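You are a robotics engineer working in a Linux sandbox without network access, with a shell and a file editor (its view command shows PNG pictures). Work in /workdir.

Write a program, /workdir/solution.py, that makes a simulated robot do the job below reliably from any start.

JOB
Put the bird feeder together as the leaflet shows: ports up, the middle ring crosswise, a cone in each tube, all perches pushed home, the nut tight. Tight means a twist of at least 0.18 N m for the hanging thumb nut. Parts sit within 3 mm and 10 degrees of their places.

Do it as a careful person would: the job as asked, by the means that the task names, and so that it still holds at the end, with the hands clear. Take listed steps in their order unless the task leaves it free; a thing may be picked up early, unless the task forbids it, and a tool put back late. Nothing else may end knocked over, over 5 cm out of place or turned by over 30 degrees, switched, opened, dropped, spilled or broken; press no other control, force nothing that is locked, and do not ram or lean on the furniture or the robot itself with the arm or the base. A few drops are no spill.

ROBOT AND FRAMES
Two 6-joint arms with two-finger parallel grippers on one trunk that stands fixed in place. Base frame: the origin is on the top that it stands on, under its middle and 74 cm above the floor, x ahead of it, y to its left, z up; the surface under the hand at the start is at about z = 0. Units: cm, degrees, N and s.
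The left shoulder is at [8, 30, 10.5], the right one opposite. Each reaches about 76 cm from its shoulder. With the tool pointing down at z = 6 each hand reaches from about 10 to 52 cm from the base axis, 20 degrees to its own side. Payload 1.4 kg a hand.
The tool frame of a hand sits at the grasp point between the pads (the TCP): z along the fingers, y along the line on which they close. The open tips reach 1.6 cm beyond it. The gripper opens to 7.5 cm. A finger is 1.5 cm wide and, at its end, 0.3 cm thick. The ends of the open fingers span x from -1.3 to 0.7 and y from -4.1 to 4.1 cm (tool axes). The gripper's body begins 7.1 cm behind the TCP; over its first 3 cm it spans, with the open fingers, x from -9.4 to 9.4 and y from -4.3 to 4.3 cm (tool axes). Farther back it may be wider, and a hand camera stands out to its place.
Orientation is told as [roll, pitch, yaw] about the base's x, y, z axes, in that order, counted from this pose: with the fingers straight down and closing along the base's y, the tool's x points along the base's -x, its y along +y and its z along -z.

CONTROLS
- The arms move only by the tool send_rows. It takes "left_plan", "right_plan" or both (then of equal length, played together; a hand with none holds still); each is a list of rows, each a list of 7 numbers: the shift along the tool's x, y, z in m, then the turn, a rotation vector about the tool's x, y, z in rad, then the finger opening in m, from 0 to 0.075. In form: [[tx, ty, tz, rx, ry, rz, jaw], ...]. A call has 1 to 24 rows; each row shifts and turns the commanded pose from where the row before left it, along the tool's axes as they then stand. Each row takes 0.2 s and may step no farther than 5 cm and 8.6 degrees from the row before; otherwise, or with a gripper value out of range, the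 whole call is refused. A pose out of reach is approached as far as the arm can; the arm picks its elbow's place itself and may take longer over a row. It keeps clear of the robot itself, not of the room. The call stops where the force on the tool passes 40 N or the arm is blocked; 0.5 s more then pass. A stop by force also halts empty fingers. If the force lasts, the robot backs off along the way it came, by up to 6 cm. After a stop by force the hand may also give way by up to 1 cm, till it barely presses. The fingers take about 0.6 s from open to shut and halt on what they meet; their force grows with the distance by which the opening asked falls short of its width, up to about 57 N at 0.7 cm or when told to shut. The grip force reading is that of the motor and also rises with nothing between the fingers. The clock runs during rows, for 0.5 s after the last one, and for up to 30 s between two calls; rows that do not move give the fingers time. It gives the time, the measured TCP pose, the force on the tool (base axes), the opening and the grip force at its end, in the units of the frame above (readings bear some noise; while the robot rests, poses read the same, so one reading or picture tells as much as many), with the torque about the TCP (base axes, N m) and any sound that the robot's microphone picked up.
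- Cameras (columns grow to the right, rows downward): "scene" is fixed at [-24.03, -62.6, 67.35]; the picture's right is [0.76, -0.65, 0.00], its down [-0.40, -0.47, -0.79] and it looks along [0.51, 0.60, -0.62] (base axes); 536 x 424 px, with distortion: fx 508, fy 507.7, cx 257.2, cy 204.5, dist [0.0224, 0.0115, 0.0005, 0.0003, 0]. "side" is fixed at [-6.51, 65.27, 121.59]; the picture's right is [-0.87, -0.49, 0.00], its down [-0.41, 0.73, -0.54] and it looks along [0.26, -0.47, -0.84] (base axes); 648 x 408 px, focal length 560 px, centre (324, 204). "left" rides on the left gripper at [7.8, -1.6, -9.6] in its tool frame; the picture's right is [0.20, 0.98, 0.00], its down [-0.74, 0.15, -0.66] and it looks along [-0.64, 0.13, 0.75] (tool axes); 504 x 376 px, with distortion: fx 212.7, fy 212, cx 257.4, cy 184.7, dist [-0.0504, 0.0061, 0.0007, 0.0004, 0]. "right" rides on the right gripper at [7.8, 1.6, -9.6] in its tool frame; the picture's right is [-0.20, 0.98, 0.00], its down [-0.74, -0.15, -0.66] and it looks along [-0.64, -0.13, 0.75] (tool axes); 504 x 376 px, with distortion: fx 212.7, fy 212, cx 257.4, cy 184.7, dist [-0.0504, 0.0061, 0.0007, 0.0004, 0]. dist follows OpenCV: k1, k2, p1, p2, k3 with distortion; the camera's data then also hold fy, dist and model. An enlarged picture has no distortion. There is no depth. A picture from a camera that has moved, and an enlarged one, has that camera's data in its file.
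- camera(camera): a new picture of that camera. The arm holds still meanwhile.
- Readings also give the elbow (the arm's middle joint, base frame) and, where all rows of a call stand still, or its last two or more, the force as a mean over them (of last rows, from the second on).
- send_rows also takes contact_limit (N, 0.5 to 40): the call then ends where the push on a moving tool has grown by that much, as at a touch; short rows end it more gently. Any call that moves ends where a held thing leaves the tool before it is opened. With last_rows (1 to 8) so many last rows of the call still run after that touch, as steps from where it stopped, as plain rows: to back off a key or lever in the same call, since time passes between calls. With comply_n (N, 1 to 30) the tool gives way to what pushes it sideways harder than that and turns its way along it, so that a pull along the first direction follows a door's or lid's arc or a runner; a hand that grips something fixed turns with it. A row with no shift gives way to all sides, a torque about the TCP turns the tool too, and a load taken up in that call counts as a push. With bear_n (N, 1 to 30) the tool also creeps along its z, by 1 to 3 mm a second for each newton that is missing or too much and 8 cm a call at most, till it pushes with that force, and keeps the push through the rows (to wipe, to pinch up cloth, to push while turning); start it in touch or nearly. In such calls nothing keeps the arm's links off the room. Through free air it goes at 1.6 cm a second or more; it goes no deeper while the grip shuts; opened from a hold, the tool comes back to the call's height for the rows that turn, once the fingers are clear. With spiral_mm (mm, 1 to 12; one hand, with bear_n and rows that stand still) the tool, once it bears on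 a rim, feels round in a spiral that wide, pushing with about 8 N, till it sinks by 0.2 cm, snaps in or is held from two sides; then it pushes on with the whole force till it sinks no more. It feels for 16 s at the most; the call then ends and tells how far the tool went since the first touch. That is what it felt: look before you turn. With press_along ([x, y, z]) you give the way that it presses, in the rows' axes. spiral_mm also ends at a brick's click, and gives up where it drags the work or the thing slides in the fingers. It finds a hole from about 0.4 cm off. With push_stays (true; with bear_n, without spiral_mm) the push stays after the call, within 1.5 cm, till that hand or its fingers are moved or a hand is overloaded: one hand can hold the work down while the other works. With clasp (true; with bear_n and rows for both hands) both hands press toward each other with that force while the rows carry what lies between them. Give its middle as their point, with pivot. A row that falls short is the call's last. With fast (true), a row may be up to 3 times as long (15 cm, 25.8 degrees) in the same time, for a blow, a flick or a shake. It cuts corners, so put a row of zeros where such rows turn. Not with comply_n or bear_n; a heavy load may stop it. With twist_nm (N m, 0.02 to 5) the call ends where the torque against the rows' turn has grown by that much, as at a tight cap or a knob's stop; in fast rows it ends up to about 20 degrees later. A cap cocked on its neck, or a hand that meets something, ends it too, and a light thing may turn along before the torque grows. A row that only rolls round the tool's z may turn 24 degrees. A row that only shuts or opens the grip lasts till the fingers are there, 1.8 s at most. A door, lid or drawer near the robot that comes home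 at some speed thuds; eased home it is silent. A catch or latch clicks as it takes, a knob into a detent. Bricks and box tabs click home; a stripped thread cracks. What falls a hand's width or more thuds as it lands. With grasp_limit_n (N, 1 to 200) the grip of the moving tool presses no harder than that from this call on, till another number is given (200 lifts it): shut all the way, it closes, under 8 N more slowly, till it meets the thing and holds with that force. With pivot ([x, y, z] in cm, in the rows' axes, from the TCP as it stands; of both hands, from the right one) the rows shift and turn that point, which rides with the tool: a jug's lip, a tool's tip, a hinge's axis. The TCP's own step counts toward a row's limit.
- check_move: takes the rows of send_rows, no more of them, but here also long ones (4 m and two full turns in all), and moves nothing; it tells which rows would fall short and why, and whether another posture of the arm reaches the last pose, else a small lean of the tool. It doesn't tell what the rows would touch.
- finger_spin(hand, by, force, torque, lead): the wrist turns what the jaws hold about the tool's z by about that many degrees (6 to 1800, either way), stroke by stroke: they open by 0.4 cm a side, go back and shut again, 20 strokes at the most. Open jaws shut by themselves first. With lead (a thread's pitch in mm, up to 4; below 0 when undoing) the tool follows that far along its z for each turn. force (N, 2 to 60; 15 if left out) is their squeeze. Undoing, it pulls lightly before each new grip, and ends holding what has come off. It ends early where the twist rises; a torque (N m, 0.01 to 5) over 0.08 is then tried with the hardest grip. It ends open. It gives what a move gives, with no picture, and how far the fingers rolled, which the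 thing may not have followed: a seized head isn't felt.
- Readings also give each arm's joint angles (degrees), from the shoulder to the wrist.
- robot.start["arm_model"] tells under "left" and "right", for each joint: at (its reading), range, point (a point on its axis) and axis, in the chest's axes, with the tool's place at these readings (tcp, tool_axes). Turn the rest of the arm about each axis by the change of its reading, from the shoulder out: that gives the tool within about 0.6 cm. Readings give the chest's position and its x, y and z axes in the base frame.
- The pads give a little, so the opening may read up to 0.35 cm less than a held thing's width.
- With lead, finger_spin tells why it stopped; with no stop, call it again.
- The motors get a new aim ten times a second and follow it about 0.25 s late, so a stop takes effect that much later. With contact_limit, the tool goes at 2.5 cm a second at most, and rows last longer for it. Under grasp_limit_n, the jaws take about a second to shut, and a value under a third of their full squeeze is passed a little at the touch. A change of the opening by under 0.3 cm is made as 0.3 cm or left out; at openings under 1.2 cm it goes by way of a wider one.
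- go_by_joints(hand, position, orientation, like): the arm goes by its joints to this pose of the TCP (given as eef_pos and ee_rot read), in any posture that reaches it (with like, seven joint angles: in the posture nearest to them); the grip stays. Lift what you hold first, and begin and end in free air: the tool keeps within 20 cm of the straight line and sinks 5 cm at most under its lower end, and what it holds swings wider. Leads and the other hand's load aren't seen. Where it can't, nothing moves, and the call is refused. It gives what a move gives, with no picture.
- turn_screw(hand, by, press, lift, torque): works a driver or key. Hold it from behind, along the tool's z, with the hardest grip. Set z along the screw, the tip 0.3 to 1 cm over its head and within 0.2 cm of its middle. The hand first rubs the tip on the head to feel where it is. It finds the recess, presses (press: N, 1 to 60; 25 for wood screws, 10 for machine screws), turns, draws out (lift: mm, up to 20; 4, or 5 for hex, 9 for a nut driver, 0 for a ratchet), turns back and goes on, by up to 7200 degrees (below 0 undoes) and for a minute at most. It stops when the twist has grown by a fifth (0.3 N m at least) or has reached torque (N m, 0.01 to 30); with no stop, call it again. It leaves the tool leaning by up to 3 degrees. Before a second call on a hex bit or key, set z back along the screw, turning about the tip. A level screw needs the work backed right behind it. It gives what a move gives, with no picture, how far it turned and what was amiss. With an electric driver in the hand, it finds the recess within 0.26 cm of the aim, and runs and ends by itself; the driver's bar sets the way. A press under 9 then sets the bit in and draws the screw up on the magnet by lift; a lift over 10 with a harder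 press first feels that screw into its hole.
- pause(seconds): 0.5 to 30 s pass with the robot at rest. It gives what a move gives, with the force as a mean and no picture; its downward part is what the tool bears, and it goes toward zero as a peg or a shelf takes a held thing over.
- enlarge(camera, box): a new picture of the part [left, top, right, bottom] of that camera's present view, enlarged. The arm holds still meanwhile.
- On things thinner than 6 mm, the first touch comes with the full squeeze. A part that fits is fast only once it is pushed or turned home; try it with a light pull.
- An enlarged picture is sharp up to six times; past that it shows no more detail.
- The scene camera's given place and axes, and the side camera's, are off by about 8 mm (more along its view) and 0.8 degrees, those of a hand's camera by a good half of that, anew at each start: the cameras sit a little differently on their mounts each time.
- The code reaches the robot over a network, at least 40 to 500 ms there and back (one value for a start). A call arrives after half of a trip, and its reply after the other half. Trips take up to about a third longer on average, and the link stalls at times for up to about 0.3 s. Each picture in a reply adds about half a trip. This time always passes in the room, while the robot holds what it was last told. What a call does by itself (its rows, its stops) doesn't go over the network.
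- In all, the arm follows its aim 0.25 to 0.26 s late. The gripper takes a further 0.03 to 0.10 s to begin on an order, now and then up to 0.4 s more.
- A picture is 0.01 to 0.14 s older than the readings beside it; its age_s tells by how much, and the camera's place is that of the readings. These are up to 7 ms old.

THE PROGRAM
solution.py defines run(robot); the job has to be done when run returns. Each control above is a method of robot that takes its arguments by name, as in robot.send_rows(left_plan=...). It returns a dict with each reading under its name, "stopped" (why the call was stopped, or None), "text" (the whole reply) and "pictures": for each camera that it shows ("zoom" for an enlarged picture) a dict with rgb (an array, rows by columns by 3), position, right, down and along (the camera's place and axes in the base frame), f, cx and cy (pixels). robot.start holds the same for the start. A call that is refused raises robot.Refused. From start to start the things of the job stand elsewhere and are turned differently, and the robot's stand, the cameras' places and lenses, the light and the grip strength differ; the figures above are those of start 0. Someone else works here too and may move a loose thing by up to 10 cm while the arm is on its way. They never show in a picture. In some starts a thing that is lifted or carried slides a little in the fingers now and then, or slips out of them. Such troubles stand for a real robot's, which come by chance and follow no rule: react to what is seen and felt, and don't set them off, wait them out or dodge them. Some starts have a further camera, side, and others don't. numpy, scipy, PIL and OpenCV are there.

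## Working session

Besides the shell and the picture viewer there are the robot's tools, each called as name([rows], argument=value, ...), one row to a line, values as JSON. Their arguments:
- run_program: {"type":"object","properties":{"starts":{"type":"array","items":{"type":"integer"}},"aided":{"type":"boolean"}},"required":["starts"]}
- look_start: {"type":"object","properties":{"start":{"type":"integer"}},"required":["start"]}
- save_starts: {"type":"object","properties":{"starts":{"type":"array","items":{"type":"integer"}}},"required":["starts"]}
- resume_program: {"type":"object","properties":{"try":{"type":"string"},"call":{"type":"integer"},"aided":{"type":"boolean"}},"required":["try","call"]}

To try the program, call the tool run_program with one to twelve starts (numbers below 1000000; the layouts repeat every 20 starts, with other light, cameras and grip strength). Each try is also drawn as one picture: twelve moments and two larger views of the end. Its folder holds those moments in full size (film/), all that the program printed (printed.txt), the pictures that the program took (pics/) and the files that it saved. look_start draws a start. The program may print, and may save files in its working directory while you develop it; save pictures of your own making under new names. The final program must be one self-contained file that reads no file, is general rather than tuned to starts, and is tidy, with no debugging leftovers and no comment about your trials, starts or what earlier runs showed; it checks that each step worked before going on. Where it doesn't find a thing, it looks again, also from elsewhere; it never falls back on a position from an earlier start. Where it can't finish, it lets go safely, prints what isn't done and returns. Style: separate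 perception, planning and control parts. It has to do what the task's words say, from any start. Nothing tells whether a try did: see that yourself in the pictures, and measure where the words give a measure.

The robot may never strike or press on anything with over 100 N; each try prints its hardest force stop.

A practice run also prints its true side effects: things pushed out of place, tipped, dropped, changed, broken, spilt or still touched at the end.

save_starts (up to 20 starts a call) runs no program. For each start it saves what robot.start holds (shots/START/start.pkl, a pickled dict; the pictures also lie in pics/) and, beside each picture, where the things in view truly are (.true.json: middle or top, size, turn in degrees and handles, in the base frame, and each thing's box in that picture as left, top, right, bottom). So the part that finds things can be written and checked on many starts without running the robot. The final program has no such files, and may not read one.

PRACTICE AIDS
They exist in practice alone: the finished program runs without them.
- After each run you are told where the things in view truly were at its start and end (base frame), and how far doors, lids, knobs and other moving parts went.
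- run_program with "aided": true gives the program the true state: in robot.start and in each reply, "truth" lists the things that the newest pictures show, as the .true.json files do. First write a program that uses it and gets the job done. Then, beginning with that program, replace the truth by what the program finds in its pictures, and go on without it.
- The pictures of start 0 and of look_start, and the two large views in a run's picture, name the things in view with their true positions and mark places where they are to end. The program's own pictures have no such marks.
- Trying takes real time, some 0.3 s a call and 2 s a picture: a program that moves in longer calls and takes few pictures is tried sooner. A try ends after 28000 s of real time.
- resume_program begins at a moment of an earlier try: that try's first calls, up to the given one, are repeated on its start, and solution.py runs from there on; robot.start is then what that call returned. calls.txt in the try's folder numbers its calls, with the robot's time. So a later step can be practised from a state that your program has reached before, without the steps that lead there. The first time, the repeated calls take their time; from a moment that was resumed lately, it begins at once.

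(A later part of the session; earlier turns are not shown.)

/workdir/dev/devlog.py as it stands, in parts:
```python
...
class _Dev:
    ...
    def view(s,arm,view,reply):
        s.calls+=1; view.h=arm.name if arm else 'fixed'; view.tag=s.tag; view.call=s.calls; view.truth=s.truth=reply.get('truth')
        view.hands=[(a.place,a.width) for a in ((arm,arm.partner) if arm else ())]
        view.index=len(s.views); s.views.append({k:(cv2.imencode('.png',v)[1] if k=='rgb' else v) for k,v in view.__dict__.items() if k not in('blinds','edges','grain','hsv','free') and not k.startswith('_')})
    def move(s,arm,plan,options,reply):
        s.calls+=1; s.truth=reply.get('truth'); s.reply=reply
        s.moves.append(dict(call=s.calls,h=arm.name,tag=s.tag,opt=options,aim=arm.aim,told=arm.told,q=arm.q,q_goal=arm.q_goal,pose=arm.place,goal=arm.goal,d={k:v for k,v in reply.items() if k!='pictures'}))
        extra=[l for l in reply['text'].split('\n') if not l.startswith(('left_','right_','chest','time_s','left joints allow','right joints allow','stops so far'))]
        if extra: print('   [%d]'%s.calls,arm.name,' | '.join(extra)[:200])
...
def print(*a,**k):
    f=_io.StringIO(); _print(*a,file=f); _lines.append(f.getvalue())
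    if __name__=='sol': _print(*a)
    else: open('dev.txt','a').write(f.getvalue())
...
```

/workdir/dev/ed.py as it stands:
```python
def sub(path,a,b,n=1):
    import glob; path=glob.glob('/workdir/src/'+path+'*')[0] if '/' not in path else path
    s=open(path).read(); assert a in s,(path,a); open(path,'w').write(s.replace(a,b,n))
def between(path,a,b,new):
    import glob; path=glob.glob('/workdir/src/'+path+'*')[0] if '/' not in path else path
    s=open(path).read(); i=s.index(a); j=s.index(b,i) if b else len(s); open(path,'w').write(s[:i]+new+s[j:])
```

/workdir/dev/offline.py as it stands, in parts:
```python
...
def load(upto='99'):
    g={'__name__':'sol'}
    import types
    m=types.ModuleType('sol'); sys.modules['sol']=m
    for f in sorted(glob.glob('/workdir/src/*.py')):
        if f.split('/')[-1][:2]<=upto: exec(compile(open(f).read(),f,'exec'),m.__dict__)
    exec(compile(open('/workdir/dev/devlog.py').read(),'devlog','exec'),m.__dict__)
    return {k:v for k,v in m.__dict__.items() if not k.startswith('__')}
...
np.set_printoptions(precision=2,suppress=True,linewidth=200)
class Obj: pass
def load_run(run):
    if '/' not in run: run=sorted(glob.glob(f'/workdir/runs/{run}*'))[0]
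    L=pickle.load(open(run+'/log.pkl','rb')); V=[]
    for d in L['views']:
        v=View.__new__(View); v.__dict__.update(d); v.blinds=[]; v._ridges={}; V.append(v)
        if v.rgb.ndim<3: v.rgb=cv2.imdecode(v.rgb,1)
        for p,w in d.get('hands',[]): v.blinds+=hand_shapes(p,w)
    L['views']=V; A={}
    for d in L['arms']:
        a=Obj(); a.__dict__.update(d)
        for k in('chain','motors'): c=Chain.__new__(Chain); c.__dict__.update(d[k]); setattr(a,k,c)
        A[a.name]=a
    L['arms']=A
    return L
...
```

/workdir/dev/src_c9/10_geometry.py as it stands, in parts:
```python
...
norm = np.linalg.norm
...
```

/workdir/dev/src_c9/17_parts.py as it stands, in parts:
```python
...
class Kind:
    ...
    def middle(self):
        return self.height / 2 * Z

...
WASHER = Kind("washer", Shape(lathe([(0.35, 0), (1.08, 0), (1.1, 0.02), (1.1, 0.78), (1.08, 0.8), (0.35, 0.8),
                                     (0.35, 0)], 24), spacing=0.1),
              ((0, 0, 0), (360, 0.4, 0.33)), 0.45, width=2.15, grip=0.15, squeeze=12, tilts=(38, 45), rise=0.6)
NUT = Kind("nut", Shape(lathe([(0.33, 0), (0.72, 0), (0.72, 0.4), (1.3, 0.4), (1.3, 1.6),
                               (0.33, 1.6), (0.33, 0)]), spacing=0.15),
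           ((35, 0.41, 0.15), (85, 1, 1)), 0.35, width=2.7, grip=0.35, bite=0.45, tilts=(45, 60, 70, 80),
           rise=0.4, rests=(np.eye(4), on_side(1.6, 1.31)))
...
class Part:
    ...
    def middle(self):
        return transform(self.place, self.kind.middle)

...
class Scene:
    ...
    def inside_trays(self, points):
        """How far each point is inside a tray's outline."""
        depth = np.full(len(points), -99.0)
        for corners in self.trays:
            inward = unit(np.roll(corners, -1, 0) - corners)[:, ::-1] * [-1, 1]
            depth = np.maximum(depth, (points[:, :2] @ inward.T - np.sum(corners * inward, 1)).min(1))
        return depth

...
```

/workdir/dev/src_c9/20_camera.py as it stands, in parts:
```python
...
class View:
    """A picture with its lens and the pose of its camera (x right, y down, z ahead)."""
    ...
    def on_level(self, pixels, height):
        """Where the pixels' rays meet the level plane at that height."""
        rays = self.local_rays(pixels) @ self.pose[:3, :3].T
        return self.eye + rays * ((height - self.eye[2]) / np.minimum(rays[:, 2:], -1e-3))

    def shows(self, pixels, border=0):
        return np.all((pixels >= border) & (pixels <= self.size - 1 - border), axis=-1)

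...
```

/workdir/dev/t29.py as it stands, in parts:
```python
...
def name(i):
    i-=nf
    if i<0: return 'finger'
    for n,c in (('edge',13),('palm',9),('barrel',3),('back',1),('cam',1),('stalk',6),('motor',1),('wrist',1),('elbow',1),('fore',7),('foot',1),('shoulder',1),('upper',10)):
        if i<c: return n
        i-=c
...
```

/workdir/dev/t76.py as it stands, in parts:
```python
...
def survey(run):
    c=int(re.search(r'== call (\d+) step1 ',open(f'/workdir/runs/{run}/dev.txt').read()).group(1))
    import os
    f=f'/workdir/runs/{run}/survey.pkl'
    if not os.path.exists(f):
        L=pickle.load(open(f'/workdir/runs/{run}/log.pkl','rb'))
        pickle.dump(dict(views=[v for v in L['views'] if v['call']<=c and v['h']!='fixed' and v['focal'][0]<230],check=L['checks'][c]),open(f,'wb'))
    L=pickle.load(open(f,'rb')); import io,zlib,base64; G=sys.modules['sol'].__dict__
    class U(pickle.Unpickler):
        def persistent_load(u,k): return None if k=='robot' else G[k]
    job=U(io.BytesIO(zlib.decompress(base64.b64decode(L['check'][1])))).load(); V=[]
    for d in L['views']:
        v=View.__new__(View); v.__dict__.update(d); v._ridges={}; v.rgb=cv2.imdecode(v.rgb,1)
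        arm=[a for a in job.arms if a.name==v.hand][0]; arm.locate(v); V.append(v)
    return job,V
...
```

```bash
cd /workdir; ls runs/029_start93 | head -20; ls runs/029_start93/pics | wc -l; ls runs/029_start93/pics | sed -n '1,12p;200,206p'; head -12 runs/029_start93/calls.txt | cut -c1-150; du -sh runs/029_start93/*; grep -c "" runs/029_start93/calls.txt; tail -1 runs/029_start93/dev.txt; sed -n 1,100p src/20_camera.py
```

```text
calls.txt
dev.txt
film
film.png
log.pkl
pics
printed.txt
small.pkl
solution.py
survey.pkl
1330
000_left.json
000_left.png
000_right.json
000_right.png
000_scene.json
000_scene.png
000_side.json
000_side.png
003_scene.json
003_scene.png
004_side.json
004_side.png
1144_zoom.png
1145_zoom.json
1145_zoom.png
1147_zoom.json
1147_zoom.png
1148_zoom.json
1148_zoom.png
1 0.9 s send_rows
2 1.9 s send_rows
3 2.2 s camera
4 2.6 s camera
5 3.0 s camera
6 3.5 s camera
7 4.0 s enlarge
8 4.6 s enlarge
9 13.1 s send_rows
10 14.1 s send_rows
11 14.4 s camera
12 16.4 s send_rows
44K	runs/029_start93/calls.txt
40K	runs/029_start93/dev.txt
3.2M	runs/029_start93/film
1.6M	runs/029_start93/film.png
210M	runs/029_start93/log.pkl
178M	runs/029_start93/pics
4.0K	runs/029_start93/printed.txt
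8.2M	runs/029_start93/small.pkl
140K	runs/029_start93/solution.py
8.8M	runs/029_start93/survey.pkl
1941
real 7389 cpu 798 calls 1941 pics 661

# ======================================================================================
# Perception: pictures and the calibration of the arms
# ======================================================================================

def doubt(shifts, degrees):
    """How far a pose may be off, along and about three axes."""
    return np.r_[np.ones(3) * shifts, np.radians(np.ones(3) * degrees)]


CAMERA_DOUBT = doubt(0.7, 0.4)
VIEW_DOUBT = doubt(0.07, 0.15)
SURE = doubt(0.003, 0.01)


class View:
    """A picture with its lens and the pose of its camera (x right, y down, z ahead)."""

    def __init__(self, picture):
        self.rgb = np.ascontiguousarray(picture["rgb"], np.uint8)
        self.size = np.array(self.rgb.shape[1::-1])
        self.focal = np.array([picture["f"], picture.get("fy", picture["f"])], float)
        self.centre = np.array([picture["cx"], picture["cy"]], float) - 0.5
        self.lens = np.array(picture.get("dist", np.zeros(5)), float)
        axes = orthonormal([picture["right"], picture["down"], picture["along"]])
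        self.pose = make_pose(axes, picture["position"])
        self.hand = self.q = None       # the arm that carries the camera, and its joint readings
        self.blinds = []                # (shape, pose) of the fingers when it was taken
        self.gain = np.ones(3)          # undoes the camera's colour cast
        self._ridges = {}

    @property
    def eye(self):
        return self.pose[:3, 3]

    def move(self, change):
        self.pose = change @ self.pose
        self.blinds = [(shape, change @ pose) for shape, pose in self.blinds[:3]] + self.blinds[3:]

    def project(self, points):
        local = (np.asarray(points) - self.eye) @ self.pose[:3, :3]
        depth = np.maximum(local[..., 2], 1e-3)
        x, y = np.clip(local[..., 0] / depth, -3, 3), np.clip(local[..., 1] / depth, -3, 3)
        k1, k2, p1, p2, k3 = self.lens
        r2 = x * x + y * y
        radial = 1 + r2 * (k1 + r2 * (k2 + r2 * k3))
        bent = [x * radial + 2 * p1 * x * y + p2 * (r2 + 2 * x * x),
                y * radial + 2 * p2 * x * y + p1 * (r2 + 2 * y * y)]
        return np.stack(bent, -1) * self.focal + self.centre

    def local_rays(self, pixels):
        bent = (np.reshape(pixels, (-1, 1, 2)) - self.centre) / self.focal
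        flat = cv2.undistortPointsIter(bent, np.eye(3), self.lens, None, None, (3, 30, 1e-9))
        return unit(np.c_[flat[:, 0], np.ones(len(flat))])

    def on_level(self, pixels, height):
        """Where the pixels' rays meet the level plane at that height."""
        rays = self.local_rays(pixels) @ self.pose[:3, :3].T
        return self.eye + rays * ((height - self.eye[2]) / np.minimum(rays[:, 2:], -1e-3))

    def shows(self, pixels, border=0):
        return np.all((pixels >= border) & (pixels <= self.size - 1 - border), axis=-1)

    def frame(self, points):
        """The part of the picture, of its own proportions, that holds the points."""
        pixels = np.clip(self.project(points), 0, self.size)
        half = self.size / 2 * np.clip(((np.ptp(pixels, axis=0) + 30) / self.size).max(), 1 / 6, 1)
        middle = np.clip((pixels.min(0) + pixels.max(0)) / 2, half, self.size - half)
        return [int(round(edge)) for edge in (*(middle - half), *(middle + half))]

    @cached_property
    def hsv(self):
        balanced = np.float32(np.minimum(self.rgb * self.gain / 255, 1))
        return cv2.cvtColor(cv2.GaussianBlur(balanced, (0, 0), 1), cv2.COLOR_RGB2HSV)

    @property
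    def finger_colour(self):
        return self.rgb[cv2.dilate(self.free, np.ones((15, 15))) == 0].mean(0)

    @cached_property
    def free(self):
        """1 for each pixel that the camera's own fingers leave free, else 0."""
        free = np.ones(self.rgb.shape[:2], np.float32)
        for shape, pose in self.blinds[:2]:
            for corners in self.project(transform(pose, shape.faces)):
                cv2.fillConvexPoly(free, np.int32(corners), 0)
        return cv2.erode(free, np.ones((5, 5)))

    @cached_property
    def edges(self):
        """Each pixel's colour gradient, as its size times (cos, sin) of twice its direction."""
        smooth = cv2.GaussianBlur(np.float32(self.rgb + 8.0) ** 0.7, (0, 0), 1.0)
        smooth = smooth @ np.float32([[0.6, 0.6, 0.6], [1.4, -1.4, 0], [0.8, 0.8, -1.6]]).T
        right, down = cv2.Scharr(smooth, -1, 1, 0), cv2.Scharr(smooth, -1, 0, 1)
        doubled = np.dstack([np.sum(right ** 2 - down ** 2, 2), 2 * np.sum(right * down, 2)])
        return doubled / np.sqrt(norm(doubled, axis=2, keepdims=True) + 1e-6)

    @cached_property
    def grain(self):
        """The strength of edges that are mere noise."""
```

```bash
cd /workdir/dev; cat > t80.py <<'E'
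import pickle,glob,cv2,numpy as np
L=pickle.load(open('/workdir/runs/029_start93/log.pkl','rb'))
for d in L['views'][::80]:
    f=glob.glob('/workdir/runs/029_start93/pics/%03d_*.png'%d['call'])
    print(d['call'],f,np.abs(cv2.imread(f[0])[...,::-1].astype(int)-cv2.imdecode(d['rgb'],1)).max())
print({k:len(pickle.dumps(v)) for k,v in L.items()})
E
python3 t80.py; grep -n "on_level" ../src/*.py; cat ../src/30_fit.py
```

```text
3 ['/workdir/runs/029_start93/pics/003_scene.png'] 0
178 ['/workdir/runs/029_start93/pics/178_right.png'] 242
../src/20_camera.py:56:    def on_level(self, pixels, height):

# ======================================================================================
# Perception: fitting shapes to the edges in pictures
# ======================================================================================

@dataclass(eq=False)
class Guess:
    """Where a shape is thought to be. Its doubt counts along the given axes."""
    shape: Shape
    pose: np.ndarray
    doubt: np.ndarray
    axes: np.ndarray = field(default_factory=lambda: np.eye(3))
    support: float = 0.0                # the share of its edges that the pictures show


def unhidden(points, view, blinds):
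    """Which points are in the picture with none of the (shape, pose) in front of them."""
    seen = view.shows(view.project(points), 2) & ((points - view.eye) @ view.pose[:3, 2] > 1)
    for shape, pose in blinds:
        back = inverse(pose)
        seen[seen] = ~shape.hides(transform(back, points[seen]), transform(back, view.eye))
    return seen


def visible_marks(shape, pose, view, others=(), most=220):
    marks = shape.outline(transform(inverse(pose), view.eye))
    marks = marks[view.shows(view.project(transform(pose, shape.marks[marks])))][:3 * most]
    blinds = [*view.blinds, *others, (shape, pose)]
    return marks[unhidden(transform(pose, shape.marks[marks]), view, blinds)][:most]


def project_marks(shape, pose, marks, view):
    """Their places, their pixels, the edges' normals there, and the pixels along these per cm."""
    points, tangents = transform(pose, shape.marks[marks]), shape.tangents[marks] @ pose[:3, :3].T
    pixels = view.project(points)
    normals = unit(view.project(points + 0.01 * tangents) - pixels)[:, ::-1] * [1, -1]
    across = unit(np.cross(points - view.eye, tangents))
    gain = np.sum((view.project(points + 0.01 * across) - pixels) * normals, 1) / 0.01
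    return points, pixels, normals, across * gain[:, None]


def read_pixels(image, pixels):
    return cv2.remap(image, pixels.astype(np.float32), None, cv2.INTER_LINEAR)


def edge_strength(edges, pixels, normals):
    """For rows of pixels, each row with one normal: how strong an edge runs across it."""
    doubled = np.c_[normals[:, 0] ** 2 - normals[:, 1] ** 2, 2 * normals[:, 0] * normals[:, 1]]
    return np.einsum("nkd,nd->nk", read_pixels(edges, pixels), doubled)


def nearest_edges(view, pixels, normals, reach):
    """How many pixels along each normal the likeliest edge lies, and how sure that is."""
    span = np.ceil(min(2.5 * reach.max(), 40)) + 1
    steps = np.arange(-span, span + 1)
    across = pixels[:, None] + steps[:, None] * normals[:, None]
    along = normals[:, None, ::-1] * [1, -1]
    line = sum(edge_strength(view.edges, across + k * along, normals) for k in (-2.5, 0, 2.5)) / 2
    before, here, after = line[:, :-2], line[:, 1:-1], line[:, 2:]
    peak = (here >= before) & (here > after) & (here > view.grain)
    offsets = steps[1:-1] + (after - before) / np.where(peak, 4 * here - 2 * before - 2 * after, 1e9)
    sureness = np.where(peak, 1 - view.grain / np.maximum(here, view.grain), 0)
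    sureness *= np.exp(-0.5 * (offsets / reach[:, None]) ** 2)
    best = np.arange(len(pixels)), sureness.argmax(1)
    return offsets[best], sureness[best]


def fit(guesses, views, reach=0.15, view_doubts=None):
    """Moves the guesses till their edges lie on those in the views, from about reach cm off."""
    bodies = [*guesses, *views]
    starts = [body.pose for body in bodies]
    axes = [np.kron(np.eye(2), guess.axes) for guess in guesses] + [np.eye(6)] * len(views)
    view_doubts = view_doubts or [VIEW_DOUBT if len(views) > 1 else SURE] * len(views)
    stiffness = np.concatenate([guess.doubt for guess in guesses] + view_doubts) ** -2
    steps = np.zeros((len(bodies), 6))
    pairs = list(itertools.product(enumerate(guesses), enumerate(views, len(guesses))))
    for lap, slack in enumerate(np.r_[np.geomspace(reach, 0.02, 9), 0.02, 0.02, 0.02]):
        if lap % 6 == 0:
            marks = [visible_marks(guess.shape, guess.pose, view,
                                   [(other.shape, other.pose) for other in guesses if other is not guess])
                     for (_, guess), (_, view) in pairs]
        curvature, slope = np.diag(stiffness), -stiffness * steps.ravel()
        found, sought = np.zeros((2, len(guesses)))
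        for ((i, guess), (j, view)), chosen in zip(pairs, marks):
            if len(chosen) < 3:
                continue
            points, pixels, normals, gains = project_marks(guess.shape, guess.pose, chosen, view)
            spread = np.hypot(slack * norm(gains, axis=1), 0.9)
            offsets, sureness = nearest_edges(view, pixels, normals, spread)
            rows = np.zeros((len(chosen), *steps.shape))
            rows[:, i] = np.c_[gains, np.cross(points - guess.pose[:3, 3], gains)] @ axes[i]
            rows[:, j] = -np.c_[gains, np.cross(points - view.eye, gains)]
            rows = rows.reshape(len(chosen), -1)
            weighted = rows.T * sureness / spread ** 2 * min(1, 60 / len(chosen))
            curvature, slope = curvature + weighted @ rows, slope + weighted @ offsets
            found[i], sought[i] = found[i] + sureness.sum(), sought[i] + len(chosen)
        steps += np.linalg.solve(curvature, slope).reshape(steps.shape)
        for body, start, frame, step in zip(bodies, starts, axes, steps):
            body.pose = nudged(start, frame @ step)
    for guess, share in zip(guesses, found / np.maximum(sought, 20)):
        guess.support = share
    DEV.fit(guesses, views, marks)  # DEV
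    for view, start in zip(views, starts[len(guesses):]):
        view.pose = start


def scan(shape, pose, views, offsets, blur, others=()):
    """How well the shape's edges meet those in the views when it is shifted by each offset."""
    total, count = np.zeros(len(offsets)), 0
    for view in views:
        marks = visible_marks(shape, pose, view, others, 100)
        if len(marks) > 2:
            points, _, normals, gains = project_marks(shape, pose, marks, view)
            ridges = view.ridges(blur * np.median(norm(gains, axis=1)))
            strength = edge_strength(ridges, view.project(points[:, None] + offsets), normals)
            total, count = total + np.sum(np.maximum(strength, 0) ** 2, 0), count + len(marks)
    return total / max(count, 20)


def lattice(first, second, radius, step):
    """Offsets on a square grid along two directions."""
    ticks = np.arange(-int(radius / step), int(radius / step) + 1) * step
    return (ticks[:, None, None] * first + ticks[:, None] * second).reshape(-1, 3)


def slab(radius, step):
    """Offsets on three level grids, close over each other."""
    return np.concatenate([lattice(X, Y, radius, step) + height * Z for height in (-0.24, 0, 0.24)])


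def cube(radius, step):
    ticks = np.arange(-round(radius / step), round(radius / step) + 1) * step
    return np.array(list(itertools.product(ticks, repeat=3)))


def best_match(shape, poses, views, offsets, blur, loyalty=0.0):
    """The score and the pose that the views bear out best, of the poses shifted by the offsets.

    With loyalty, the first pose as it stands wins unless another is better by that share.
    """
    matches, lengths = [], norm(offsets, axis=1)
    for pose in poses:
        strangeness = np.maximum(np.sqrt(lengths / max(lengths.max(), 0.1)), 0.4 * bool(matches))
        scores = scan(shape, pose, views, offsets, blur) * (1 - loyalty * strangeness)
        matches.append((scores.max(), shift(offsets[scores.argmax()]) @ pose))
    return max(matches, key=lambda match: match[0])
Traceback (most recent call last):
  File "/workdir/dev/t80.py", line 5, in <module>
    print(d['call'],f,np.abs(cv2.imread(f[0])[...,::-1].astype(int)-cv2.imdecode(d['rgb'],1)).max())
                                        ~^^^
IndexError: list index out of range
```

```bash
cd /workdir/dev
cat > e30.py <<'E'
from ed import *
# 0: pictures go to disk
D='/workdir/dev/devlog.py'
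sub(D,"(cv2.imencode('.png',v)[1] if k=='rgb' else v)","(s.spool(v) if k=='rgb' else v)")
sub(D,"    def move(s,arm,","""    def spool(s,rgb):
        data=cv2.imencode('.png',rgb)[1].tobytes()
        with open('views.bin','ab') as f: at=f.tell(); f.write(data)
        return at,len(data)
    def move(s,arm,""")
O='/workdir/dev/offline.py'
sub(O,"class Obj: pass","""class Obj: pass
def picture(run,ref):
    return cv2.imdecode(np.fromfile(run+'/views.bin',np.uint8,ref[1],offset=ref[0]) if isinstance(ref,tuple) else ref,1)
class Lazy(View):
    @cached_property
    def rgb(self): return picture(self._run,self._ref)
def lazy(run,d):
    v=Lazy.__new__(Lazy); v.__dict__.update(d); v._ref=v.__dict__.pop('rgb'); v._run=run; v._ridges={}; v.blinds=[]
    return v""")
sub(O,"""        v=View.__new__(View); v.__dict__.update(d); v.blinds=[]; v._ridges={}; V.append(v)
        if v.rgb.ndim<3: v.rgb=cv2.imdecode(v.rgb,1)
""","""        v=lazy(run,d); V.append(v)
""")
sub('/workdir/dev/t76.py',"v=View.__new__(View); v.__dict__.update(d); v._ridges={}; v.rgb=cv2.imdecode(v.rgb,1)","v=lazy(f'/workdir/runs/{run}',d)")
between('20','    def on_level(','    def shows(','')
E
PYTHONPATH=. python3 e30.py; ls -d ../runs/029*/survey.pkl; cat > t81.py <<'E'
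from t76 import *
for s in (92,93,94,97,98,99,101,102,103,105):
    job,V=survey(f'029_start{s}')
    print(s,[(t.mean(0).round(1),np.sort(norm(t-np.roll(t,1,0),axis=1)[:2])) for t in job.scene.trays], ' '.join('%s%.1f'%(p.kind.name[0],job.scene.inside_trays(p.middle[None])[0]) for p in job.scene.parts if p.kind in (WASHER,NUT)))
E
python3 t81.py
```

```text
../runs/029_start101/survey.pkl
../runs/029_start102/survey.pkl
../runs/029_start103/survey.pkl
../runs/029_start105/survey.pkl
../runs/029_start92/survey.pkl
../runs/029_start93/survey.pkl
../runs/029_start94/survey.pkl
../runs/029_start97/survey.pkl
../runs/029_start98/survey.pkl
../runs/029_start99/survey.pkl
92 [(array([32.3, 23.7]), array([26.98, 31.86])), (array([ 34.5, -38.8]), array([27. , 31.5]))] n-2.5 w8.3
93 [(array([32.1, 53. ]), array([27.  , 32.25])), (array([ 33., -11.]), array([27.16, 32.22]))] n8.5 w10.6
94 [(array([30.2, 28. ]), array([27., 32.])), (array([ 31.1, -36.9]), array([27.25, 32.25]))] n6.5 w4.1
97 [(array([31.5, 24.2]), array([26.99, 31.91])), (array([ 35.9, -42.7]), array([27.46, 32.5 ]))] n4.3 w3.3
98 [(array([30. , 27.5]), array([27.26, 32.36])), (array([ 31.1, -33.7]), array([27.14, 31.82]))] n8.7 w-2.2
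99 [(array([28.7, 28.5]), array([27., 32.])), (array([ 29.6, -33.6]), array([27.25, 32.25]))] n9.0 w2.7
101 [(array([32.8, 23.8]), array([26.8 , 31.42])), (array([ 36.3, -43. ]), array([27.32, 32.53]))] n7.6 w1.1
102 [(array([29.3, 23.6]), array([27.08, 32.04])), (array([ 30.1, -38.4]), array([26.92, 32.05]))] n-2.2 w1.3
103 [(array([27.8, 28.6]), array([27.13, 32.05])), (array([ 29.9, -33.5]), array([27.1 , 32.07]))] n-2.1 w6.0
105 [(array([29.5, 28.4]), array([26.93, 31.71])), (array([ 31.3, -33.1]), array([27.26, 31.64]))] n-1.9 w4.6
```

```bash
cd /workdir/runs; for f in 02[2-9]_*/dev.txt; do grep -H -E "held thing left|thud|doesn't sit" $f | grep -E "^[^ ]*:!!|thud" | cut -c1-150; done; for f in 029*/dev.txt; do echo $f $(grep -c '^!!' $f) $(tail -1 $f); done
```

```text
025_start41/dev.txt:!! 641 the left arm was stopped: stopped in row 5 (left hand): the held thing left the tool; the commanded pose is now the measure
025_start41/dev.txt:!! 2025 the left arm was stopped: stopped in row 4 (left hand): the held thing left the tool; the commanded pose is now the measur
025_start41/dev.txt:   [2521] right heard: thud | stopped in row 6 (right hand): the held thing left the tool; the commanded pose is now the measured 
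025_start44/dev.txt:!! 677 the right arm was stopped: stopped in row 4 (right hand): the held thing left the tool; the commanded pose is now the measu
025_start49/dev.txt:!! 1616 the washer doesn't sit in the fingers
025_start50/dev.txt:!! 501 the left arm was stopped: stopped in row 4 (left hand): the held thing left the tool; the commanded pose is now the measure
025_start53/dev.txt:!! 1119 the left arm was stopped: stopped in row 4 (left hand): the held thing left the tool; the commanded pose is now the measur
026_start77/dev.txt:   [208] right heard: thud | stopped in row 5 (right hand): the held thing left the tool; the commanded pose is now the measured o
026_start77/dev.txt:!! 209 the right arm was stopped: stopped in row 5 (right hand): the held thing left the tool; the commanded pose is now the measu
027_start80/dev.txt:!! 595 the left arm was stopped: stopped in row 4 (left hand): the held thing left the tool; the commanded pose is now the measure
027_start81/dev.txt:!! 1242 the washer doesn't sit in the fingers
027_start82/dev.txt:   [333] right heard: thud
027_start85/dev.txt:!! 1488 the right arm was stopped: stopped in row 4 (right hand): the held thing left the tool; the commanded pose is now the meas
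029_start101/dev.txt:!! 1214 the washer doesn't sit in the fingers
029_start101/dev.txt:!! 1260 the washer doesn't sit in the fingers
029_start101/dev.txt:!! 1319 the washer doesn't sit in the fingers
029_start101/dev.txt:!! 1488 the washer doesn't sit in the fingers
029_start101/dev.txt:!! 1662 the washer doesn't sit in the fingers
029_start101/dev.txt:!! 1714 the washer doesn't sit in the fingers
029_start101/dev.txt:!! GAVE UP the washer doesn't sit in the fingers
029_start102/dev.txt:!! 1307 the washer doesn't sit in the fingers
029_start105/dev.txt:!! 621 the left arm was stopped: stopped in row 6 (left hand): the held thing left the tool; the commanded pose is now the measur
029_start105/dev.txt:!! 1897 the left arm was stopped: stopped in row 4 (left hand): the held thing left the tool; the commanded pose is now the measu
029_start92/dev.txt:!! 721 the left arm was stopped: stopped in row 4 (left hand): the held thing left the tool; the commanded pose is now the measure
029_start93/dev.txt:   [895] left heard: thud
029_start93/dev.txt:!! 1422 the right arm was stopped: stopped in row 6 (right hand): the held thing left the tool; the commanded pose is now the meas
029_start101/dev.txt 7 real 5202 cpu 657 calls 1735 pics 622
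029_start102/dev.txt 9 real 6242 cpu 873 calls 1846 pics 685
029_start103/dev.txt 1 real 6744 cpu 706 calls 1740 pics 565
029_start105/dev.txt 6 real 7796 cpu 1006 calls 2381 pics 821
029_start92/dev.txt 2 real 6298 cpu 730 calls 1802 pics 602
029_start93/dev.txt 4 real 7389 cpu 798 calls 1941 pics 661
029_start94/dev.txt 1 real 6118 cpu 665 calls 1640 pics 559
029_start95/dev.txt 1 palm -2.07
029_start96/dev.txt 0 rel [ 0.24 0.35 25.59] [0.38 0.65]
029_start97/dev.txt 0 real 5620 cpu 599 calls 1543 pics 499
029_start98/dev.txt 5 real 6929 cpu 737 calls 1806 pics 631
029_start99/dev.txt 0 real 6141 cpu 647 calls 1598 pics 525
```

```bash
cd /workdir/runs; for s in 025_start41:641 025_start41:2025 025_start44:677 025_start50:501 025_start53:1119 026_start77:209 027_start80:595 027_start85:1488 029_start105:621 029_start105:1897 029_start92:721 029_start93:1422; do r=${s%:*}; c=${s#*:}; echo "$r $c: $(grep -B4 "^!! $c " $r/dev.txt | grep -E "lying|held [a-z]* \[" | tail -1 | cut -c1-22)"; done; grep -n -B12 -A25 "\[333\]" 027_start82/dev.txt | cut -c1-200
```

```text
025_start41 641:    held perch [ 0.09  
025_start41 2025:    lying ring [-0.07 -
025_start44 677:    held ring [-0.04 -0
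025_start50 501:    lying ring [-0.03 -
025_start53 1119:    lying ring [ 0.05  
026_start77 209:    held ring [ 0.03  0
027_start80 595:    lying ring [ 0.1  -
027_start85 1488:    lying nut [-0.36  0
029_start105 621:    held perch [ 0.21  
029_start105 1897:    lying nut [-0.04  0
029_start92 721:    lying tube [ 0.05  
029_start93 1422:    held nut [-0.06 -0.
50-   lying perch [-0.14 -0.02 -0.05 -0.   -0.    0.22] 0.94/0.74
51-   held perch [-0.01 -0.01 -0.02  0.03  0.21  0.29] 0.75/0.45 0.68
52-   climb meeting [0.72 0.55 0.5  0.68] [ 42.  24.  24. -39.  82.  16.   4.]
53-   held ring [-0.02  0.    0.03  0.07 -0.11  0.26] 0.66/0.33 5.63
54-      relate [-0.36 -0.24 -0.48] 1.72 [0.84 0.62] [ 0.02  0.02  0.02  0.01 -0.36  0.16]
55-   rel [-0.45  0.04  0.88] [-0.15  0.25]
56-      relate [-0.24 -0.36 -0.48] 1.69 [0.79 0.67] [ 0.1   0.07  0.07  0.26 -0.27  0.  ]
57-   rel [ 0.05 -0.18  0.89] [-0.44  1.17]
58-      relate [-0.36 -0.48 -0.24] 0.9 [0.76 0.68] [ 0.   -0.   -0.    0.15 -0.12 -0.05]
59-   rel [ 0.03  0.03 -0.38] [-0.4  -0.67]
60-   climb lookout [0.7 0.7 0.7 0.7] [  8.  -5.   1.  18.  79.   3. -17.  22.]
61-   depth 0.62 0.43 [-0.07 -0.07 -0.08]
62:   [333] right heard: thud
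63-   climb lookout [0.7 0.7 0.7 0.7] [-5. -2.  6. -3. 77. -8. 11. 26.]
64-   depth 0.0 0.0 [ 0.5  -0.01 -1.8 ]
65-   climb lookout [0.7 0.7 0.7 0.7] [ -1.  -8.  -6. -22.  45. -25. -19.  21.]
66-   depth 0.46 0.0 [-0.48 -0.13 -1.8 ]
67-!! 346 a perch isn't in its socket
68-== call 346 trouble t=436 real 912
69-   climb spare_place [1.8  1.8  1.7  1.73] [ 42.   1. 340.]
70-   climb sidestep [1.71 1.7  1.73 1.72] [-0. -0. -0.  0. -0. -0.]
71-   held ring [ 0.01 -0.01 -0.03  0.32 -0.86  0.34] 0.67/0.58 5.63
72-   down 0.5 3.2 [-2.06  0.8  -1.24]
73-   down 0.25 7.1 [-2.09  0.81 -1.03]
74-   climb lookout [0.7 0.7 0.7 0.7] [ -1.   7.  -7. -29.  47. -10.  22.  29.]
75-   climb lookout [0.69 0.7  0.7  0.7 ] [-0.  6.  5. 14. 43. -5. 10. 26.]
76-   climb lookout [0.7 0.7 0.7 0.7] [ -8.   4.   3. -31.  33. -16.  -1.  27.]
77-   climb lookout [0.7 0.7 0.7 0.7] [ -2.   3.  -5. -19.  18. -25. -25.  27.]
78-   stack [-0.04  0.13  0.2   0.34 -0.08  0.07] 0.62
79-   yaw [26.68 -7.78  0.2 ] 0.62 [(-65, 0.56), (-3, 0.75), (-1, 0.75), (-1, 0.75), (0, 0.75), (0, 0.75)]
80-   lying roof [-0.14  0.01 -0.26 -0.03  0.1  -0.76] 0.83/0.90
81-   lying ring [-0.07 -0.03  0.24  0.11  0.04  0.19] 0.58/0.95
82-   lying ring [-0.02 -0.   -0.03  0.05 -0.04 -0.35] 0.56/0.96
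83-   lying ring [-1.83  0.89 -0.22 -0.01 -0.02  4.79] 0.46/0.69
84-   lying cone [-0.1  -0.13 -0.45  0.19 -0.11 -1.19] 0.77/0.67
85-   lying cone [ 0.1  -0.03 -0.41  0.08  0.14 -0.44] 0.74/0.69
86-   lying cone [ 0.01 -0.05 -0.13  0.13  0.01 -0.76] 0.73/0.66
87-   lying perch [-0.11 -0.07  0.05 -0.12  0.01 -0.45] 0.85/0.70
```

```bash
cd /workdir/runs; python3 - <<'E'
import glob,re,collections
S=collections.defaultdict(list)
for f in glob.glob('02[789]_*/dev.txt'):
    last=None
    for l in open(f):
        if l.startswith('   seated'): last=float(re.findall(r'\[([^\]]*)\]',l)[-1].split()[0])
        m=re.match(r'== call \d+ step(\d+)',l)
        if m and 3<=int(m.group(1))<=14:
            k=int(m.group(1))-3; S[['ring','cone','tube'][k%3] if k<9 else ['roof','washer','nut'][k-9]].append(last)
for k,v in S.items(): print(k,sorted(v)[:14],len(v))
E
grep -n -B6 -A3 "no fitting" 029_start93/dev.txt | cut -c1-160; grep -n -B6 -A3 "no fitting" 029_start105/dev.txt | cut -c1-160
```

```text
ring [0.53, 0.54, 0.54, 0.55, 0.55, 0.55, 0.56, 0.57, 0.57, 0.57, 0.57, 0.57, 0.58, 0.58] 65
cone [0.65, 0.65, 0.66, 0.66, 0.67, 0.67, 0.67, 0.68, 0.68, 0.69, 0.69, 0.69, 0.69, 0.69] 65
tube [0.46, 0.51, 0.51, 0.51, 0.51, 0.52, 0.53, 0.54, 0.54, 0.54, 0.55, 0.55, 0.55, 0.55] 64
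roof [0.57, 0.57, 0.64, 0.66, 0.66, 0.67, 0.67, 0.68, 0.7, 0.7, 0.71, 0.71, 0.72, 0.72] 20
washer [0.6, 0.65, 0.71, 0.72, 0.74, 0.75, 0.78, 0.79, 0.8, 0.8, 0.81, 0.82, 0.82, 0.83] 18
nut [0.53, 0.54, 0.55, 0.56, 0.57, 0.58, 0.58, 0.6, 0.61, 0.61, 0.62, 0.63] 12
400-   ways 103 0.99 left -18
401-   handiest right 0.69 66
402-   lying nut [-0.16 -0.21  0.08  0.02  0.02 -0.6 ] 0.74/0.67
403-   held nut [ 0.03 -0.07 -0.04  0.63 -0.02  0.09] 0.72/0.69 2.66
404-   climb sidestep [1.52 1.63 1.48 1.48] [-0. -0. -0. -0.  0.  1.]
405-   climb lookout [-1.05 -1.55 -1.39 -3.61] [  6.   5.  -9. -26.  40.  23.  37.  21.]
406:!! 1283 no fitting posture for the left arm
407-== call 1283 trouble t=1985 real 4270
408-   held nut [ 0.2  -0.07  0.35  0.54 -1.12  0.15] 0.73/0.71 2.66
409-   down 0.5 -1.1 [ 0.1   0.02 -0.14]
--
422-   ways 103 0.98 left -18
423-   handiest right 0.73 66
424-   lying nut [-0.08 -0.05 -0.1   0.03  0.03 -0.44] 0.74/0.67
425-   held nut [ 0.13 -0.07 -0.05  0.67  0.1   0.39] 0.74/0.72 2.66
426-   climb sidestep [1.64 1.49 1.53 1.34] [-0. -0. -0. -0.  1. -1.]
427-   climb lookout [-1.75 -1.35 -2.07 -1.06] [  4.   6. -10. -40.  52.   3. -40.  22.]
428:!! 1359 no fitting posture for the left arm
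429-== call 1359 trouble t=2163 real 4828
430-   held nut [ 0.12 -0.07 -0.04  0.68  0.16  0.38] 0.74/0.72 2.66
431-   down 0.5 -0.7 [ 0.05  0.02 -0.  ]
516-   resting [(-57, 0.68, 0.59), (123, 0.64, 0.27)]
517-   ways 152 0.98 left -48
518-   handiest left 0.6 -60
519-   climb sidestep [1.43 1.45 1.31 1.55] [-0. -0. -0. -0.  0. -1.]
520-   lying nut [-0.07  0.09  0.04 -0.02 -0.02  0.75] 0.66/0.66
521-   held nut [-0.14  0.09  0.04  0.71  0.32  0.5 ] 0.66/0.62 2.7
522:!! 1831 no fitting posture for the left arm
523-== call 1831 trouble t=2684 real 5689
524-   held nut [-0.14  0.09  0.05  0.49  0.35  0.45] 0.67/0.60 2.7
525-   down 0.5 1.8 [-0.02 -0.03 -0.02]
```

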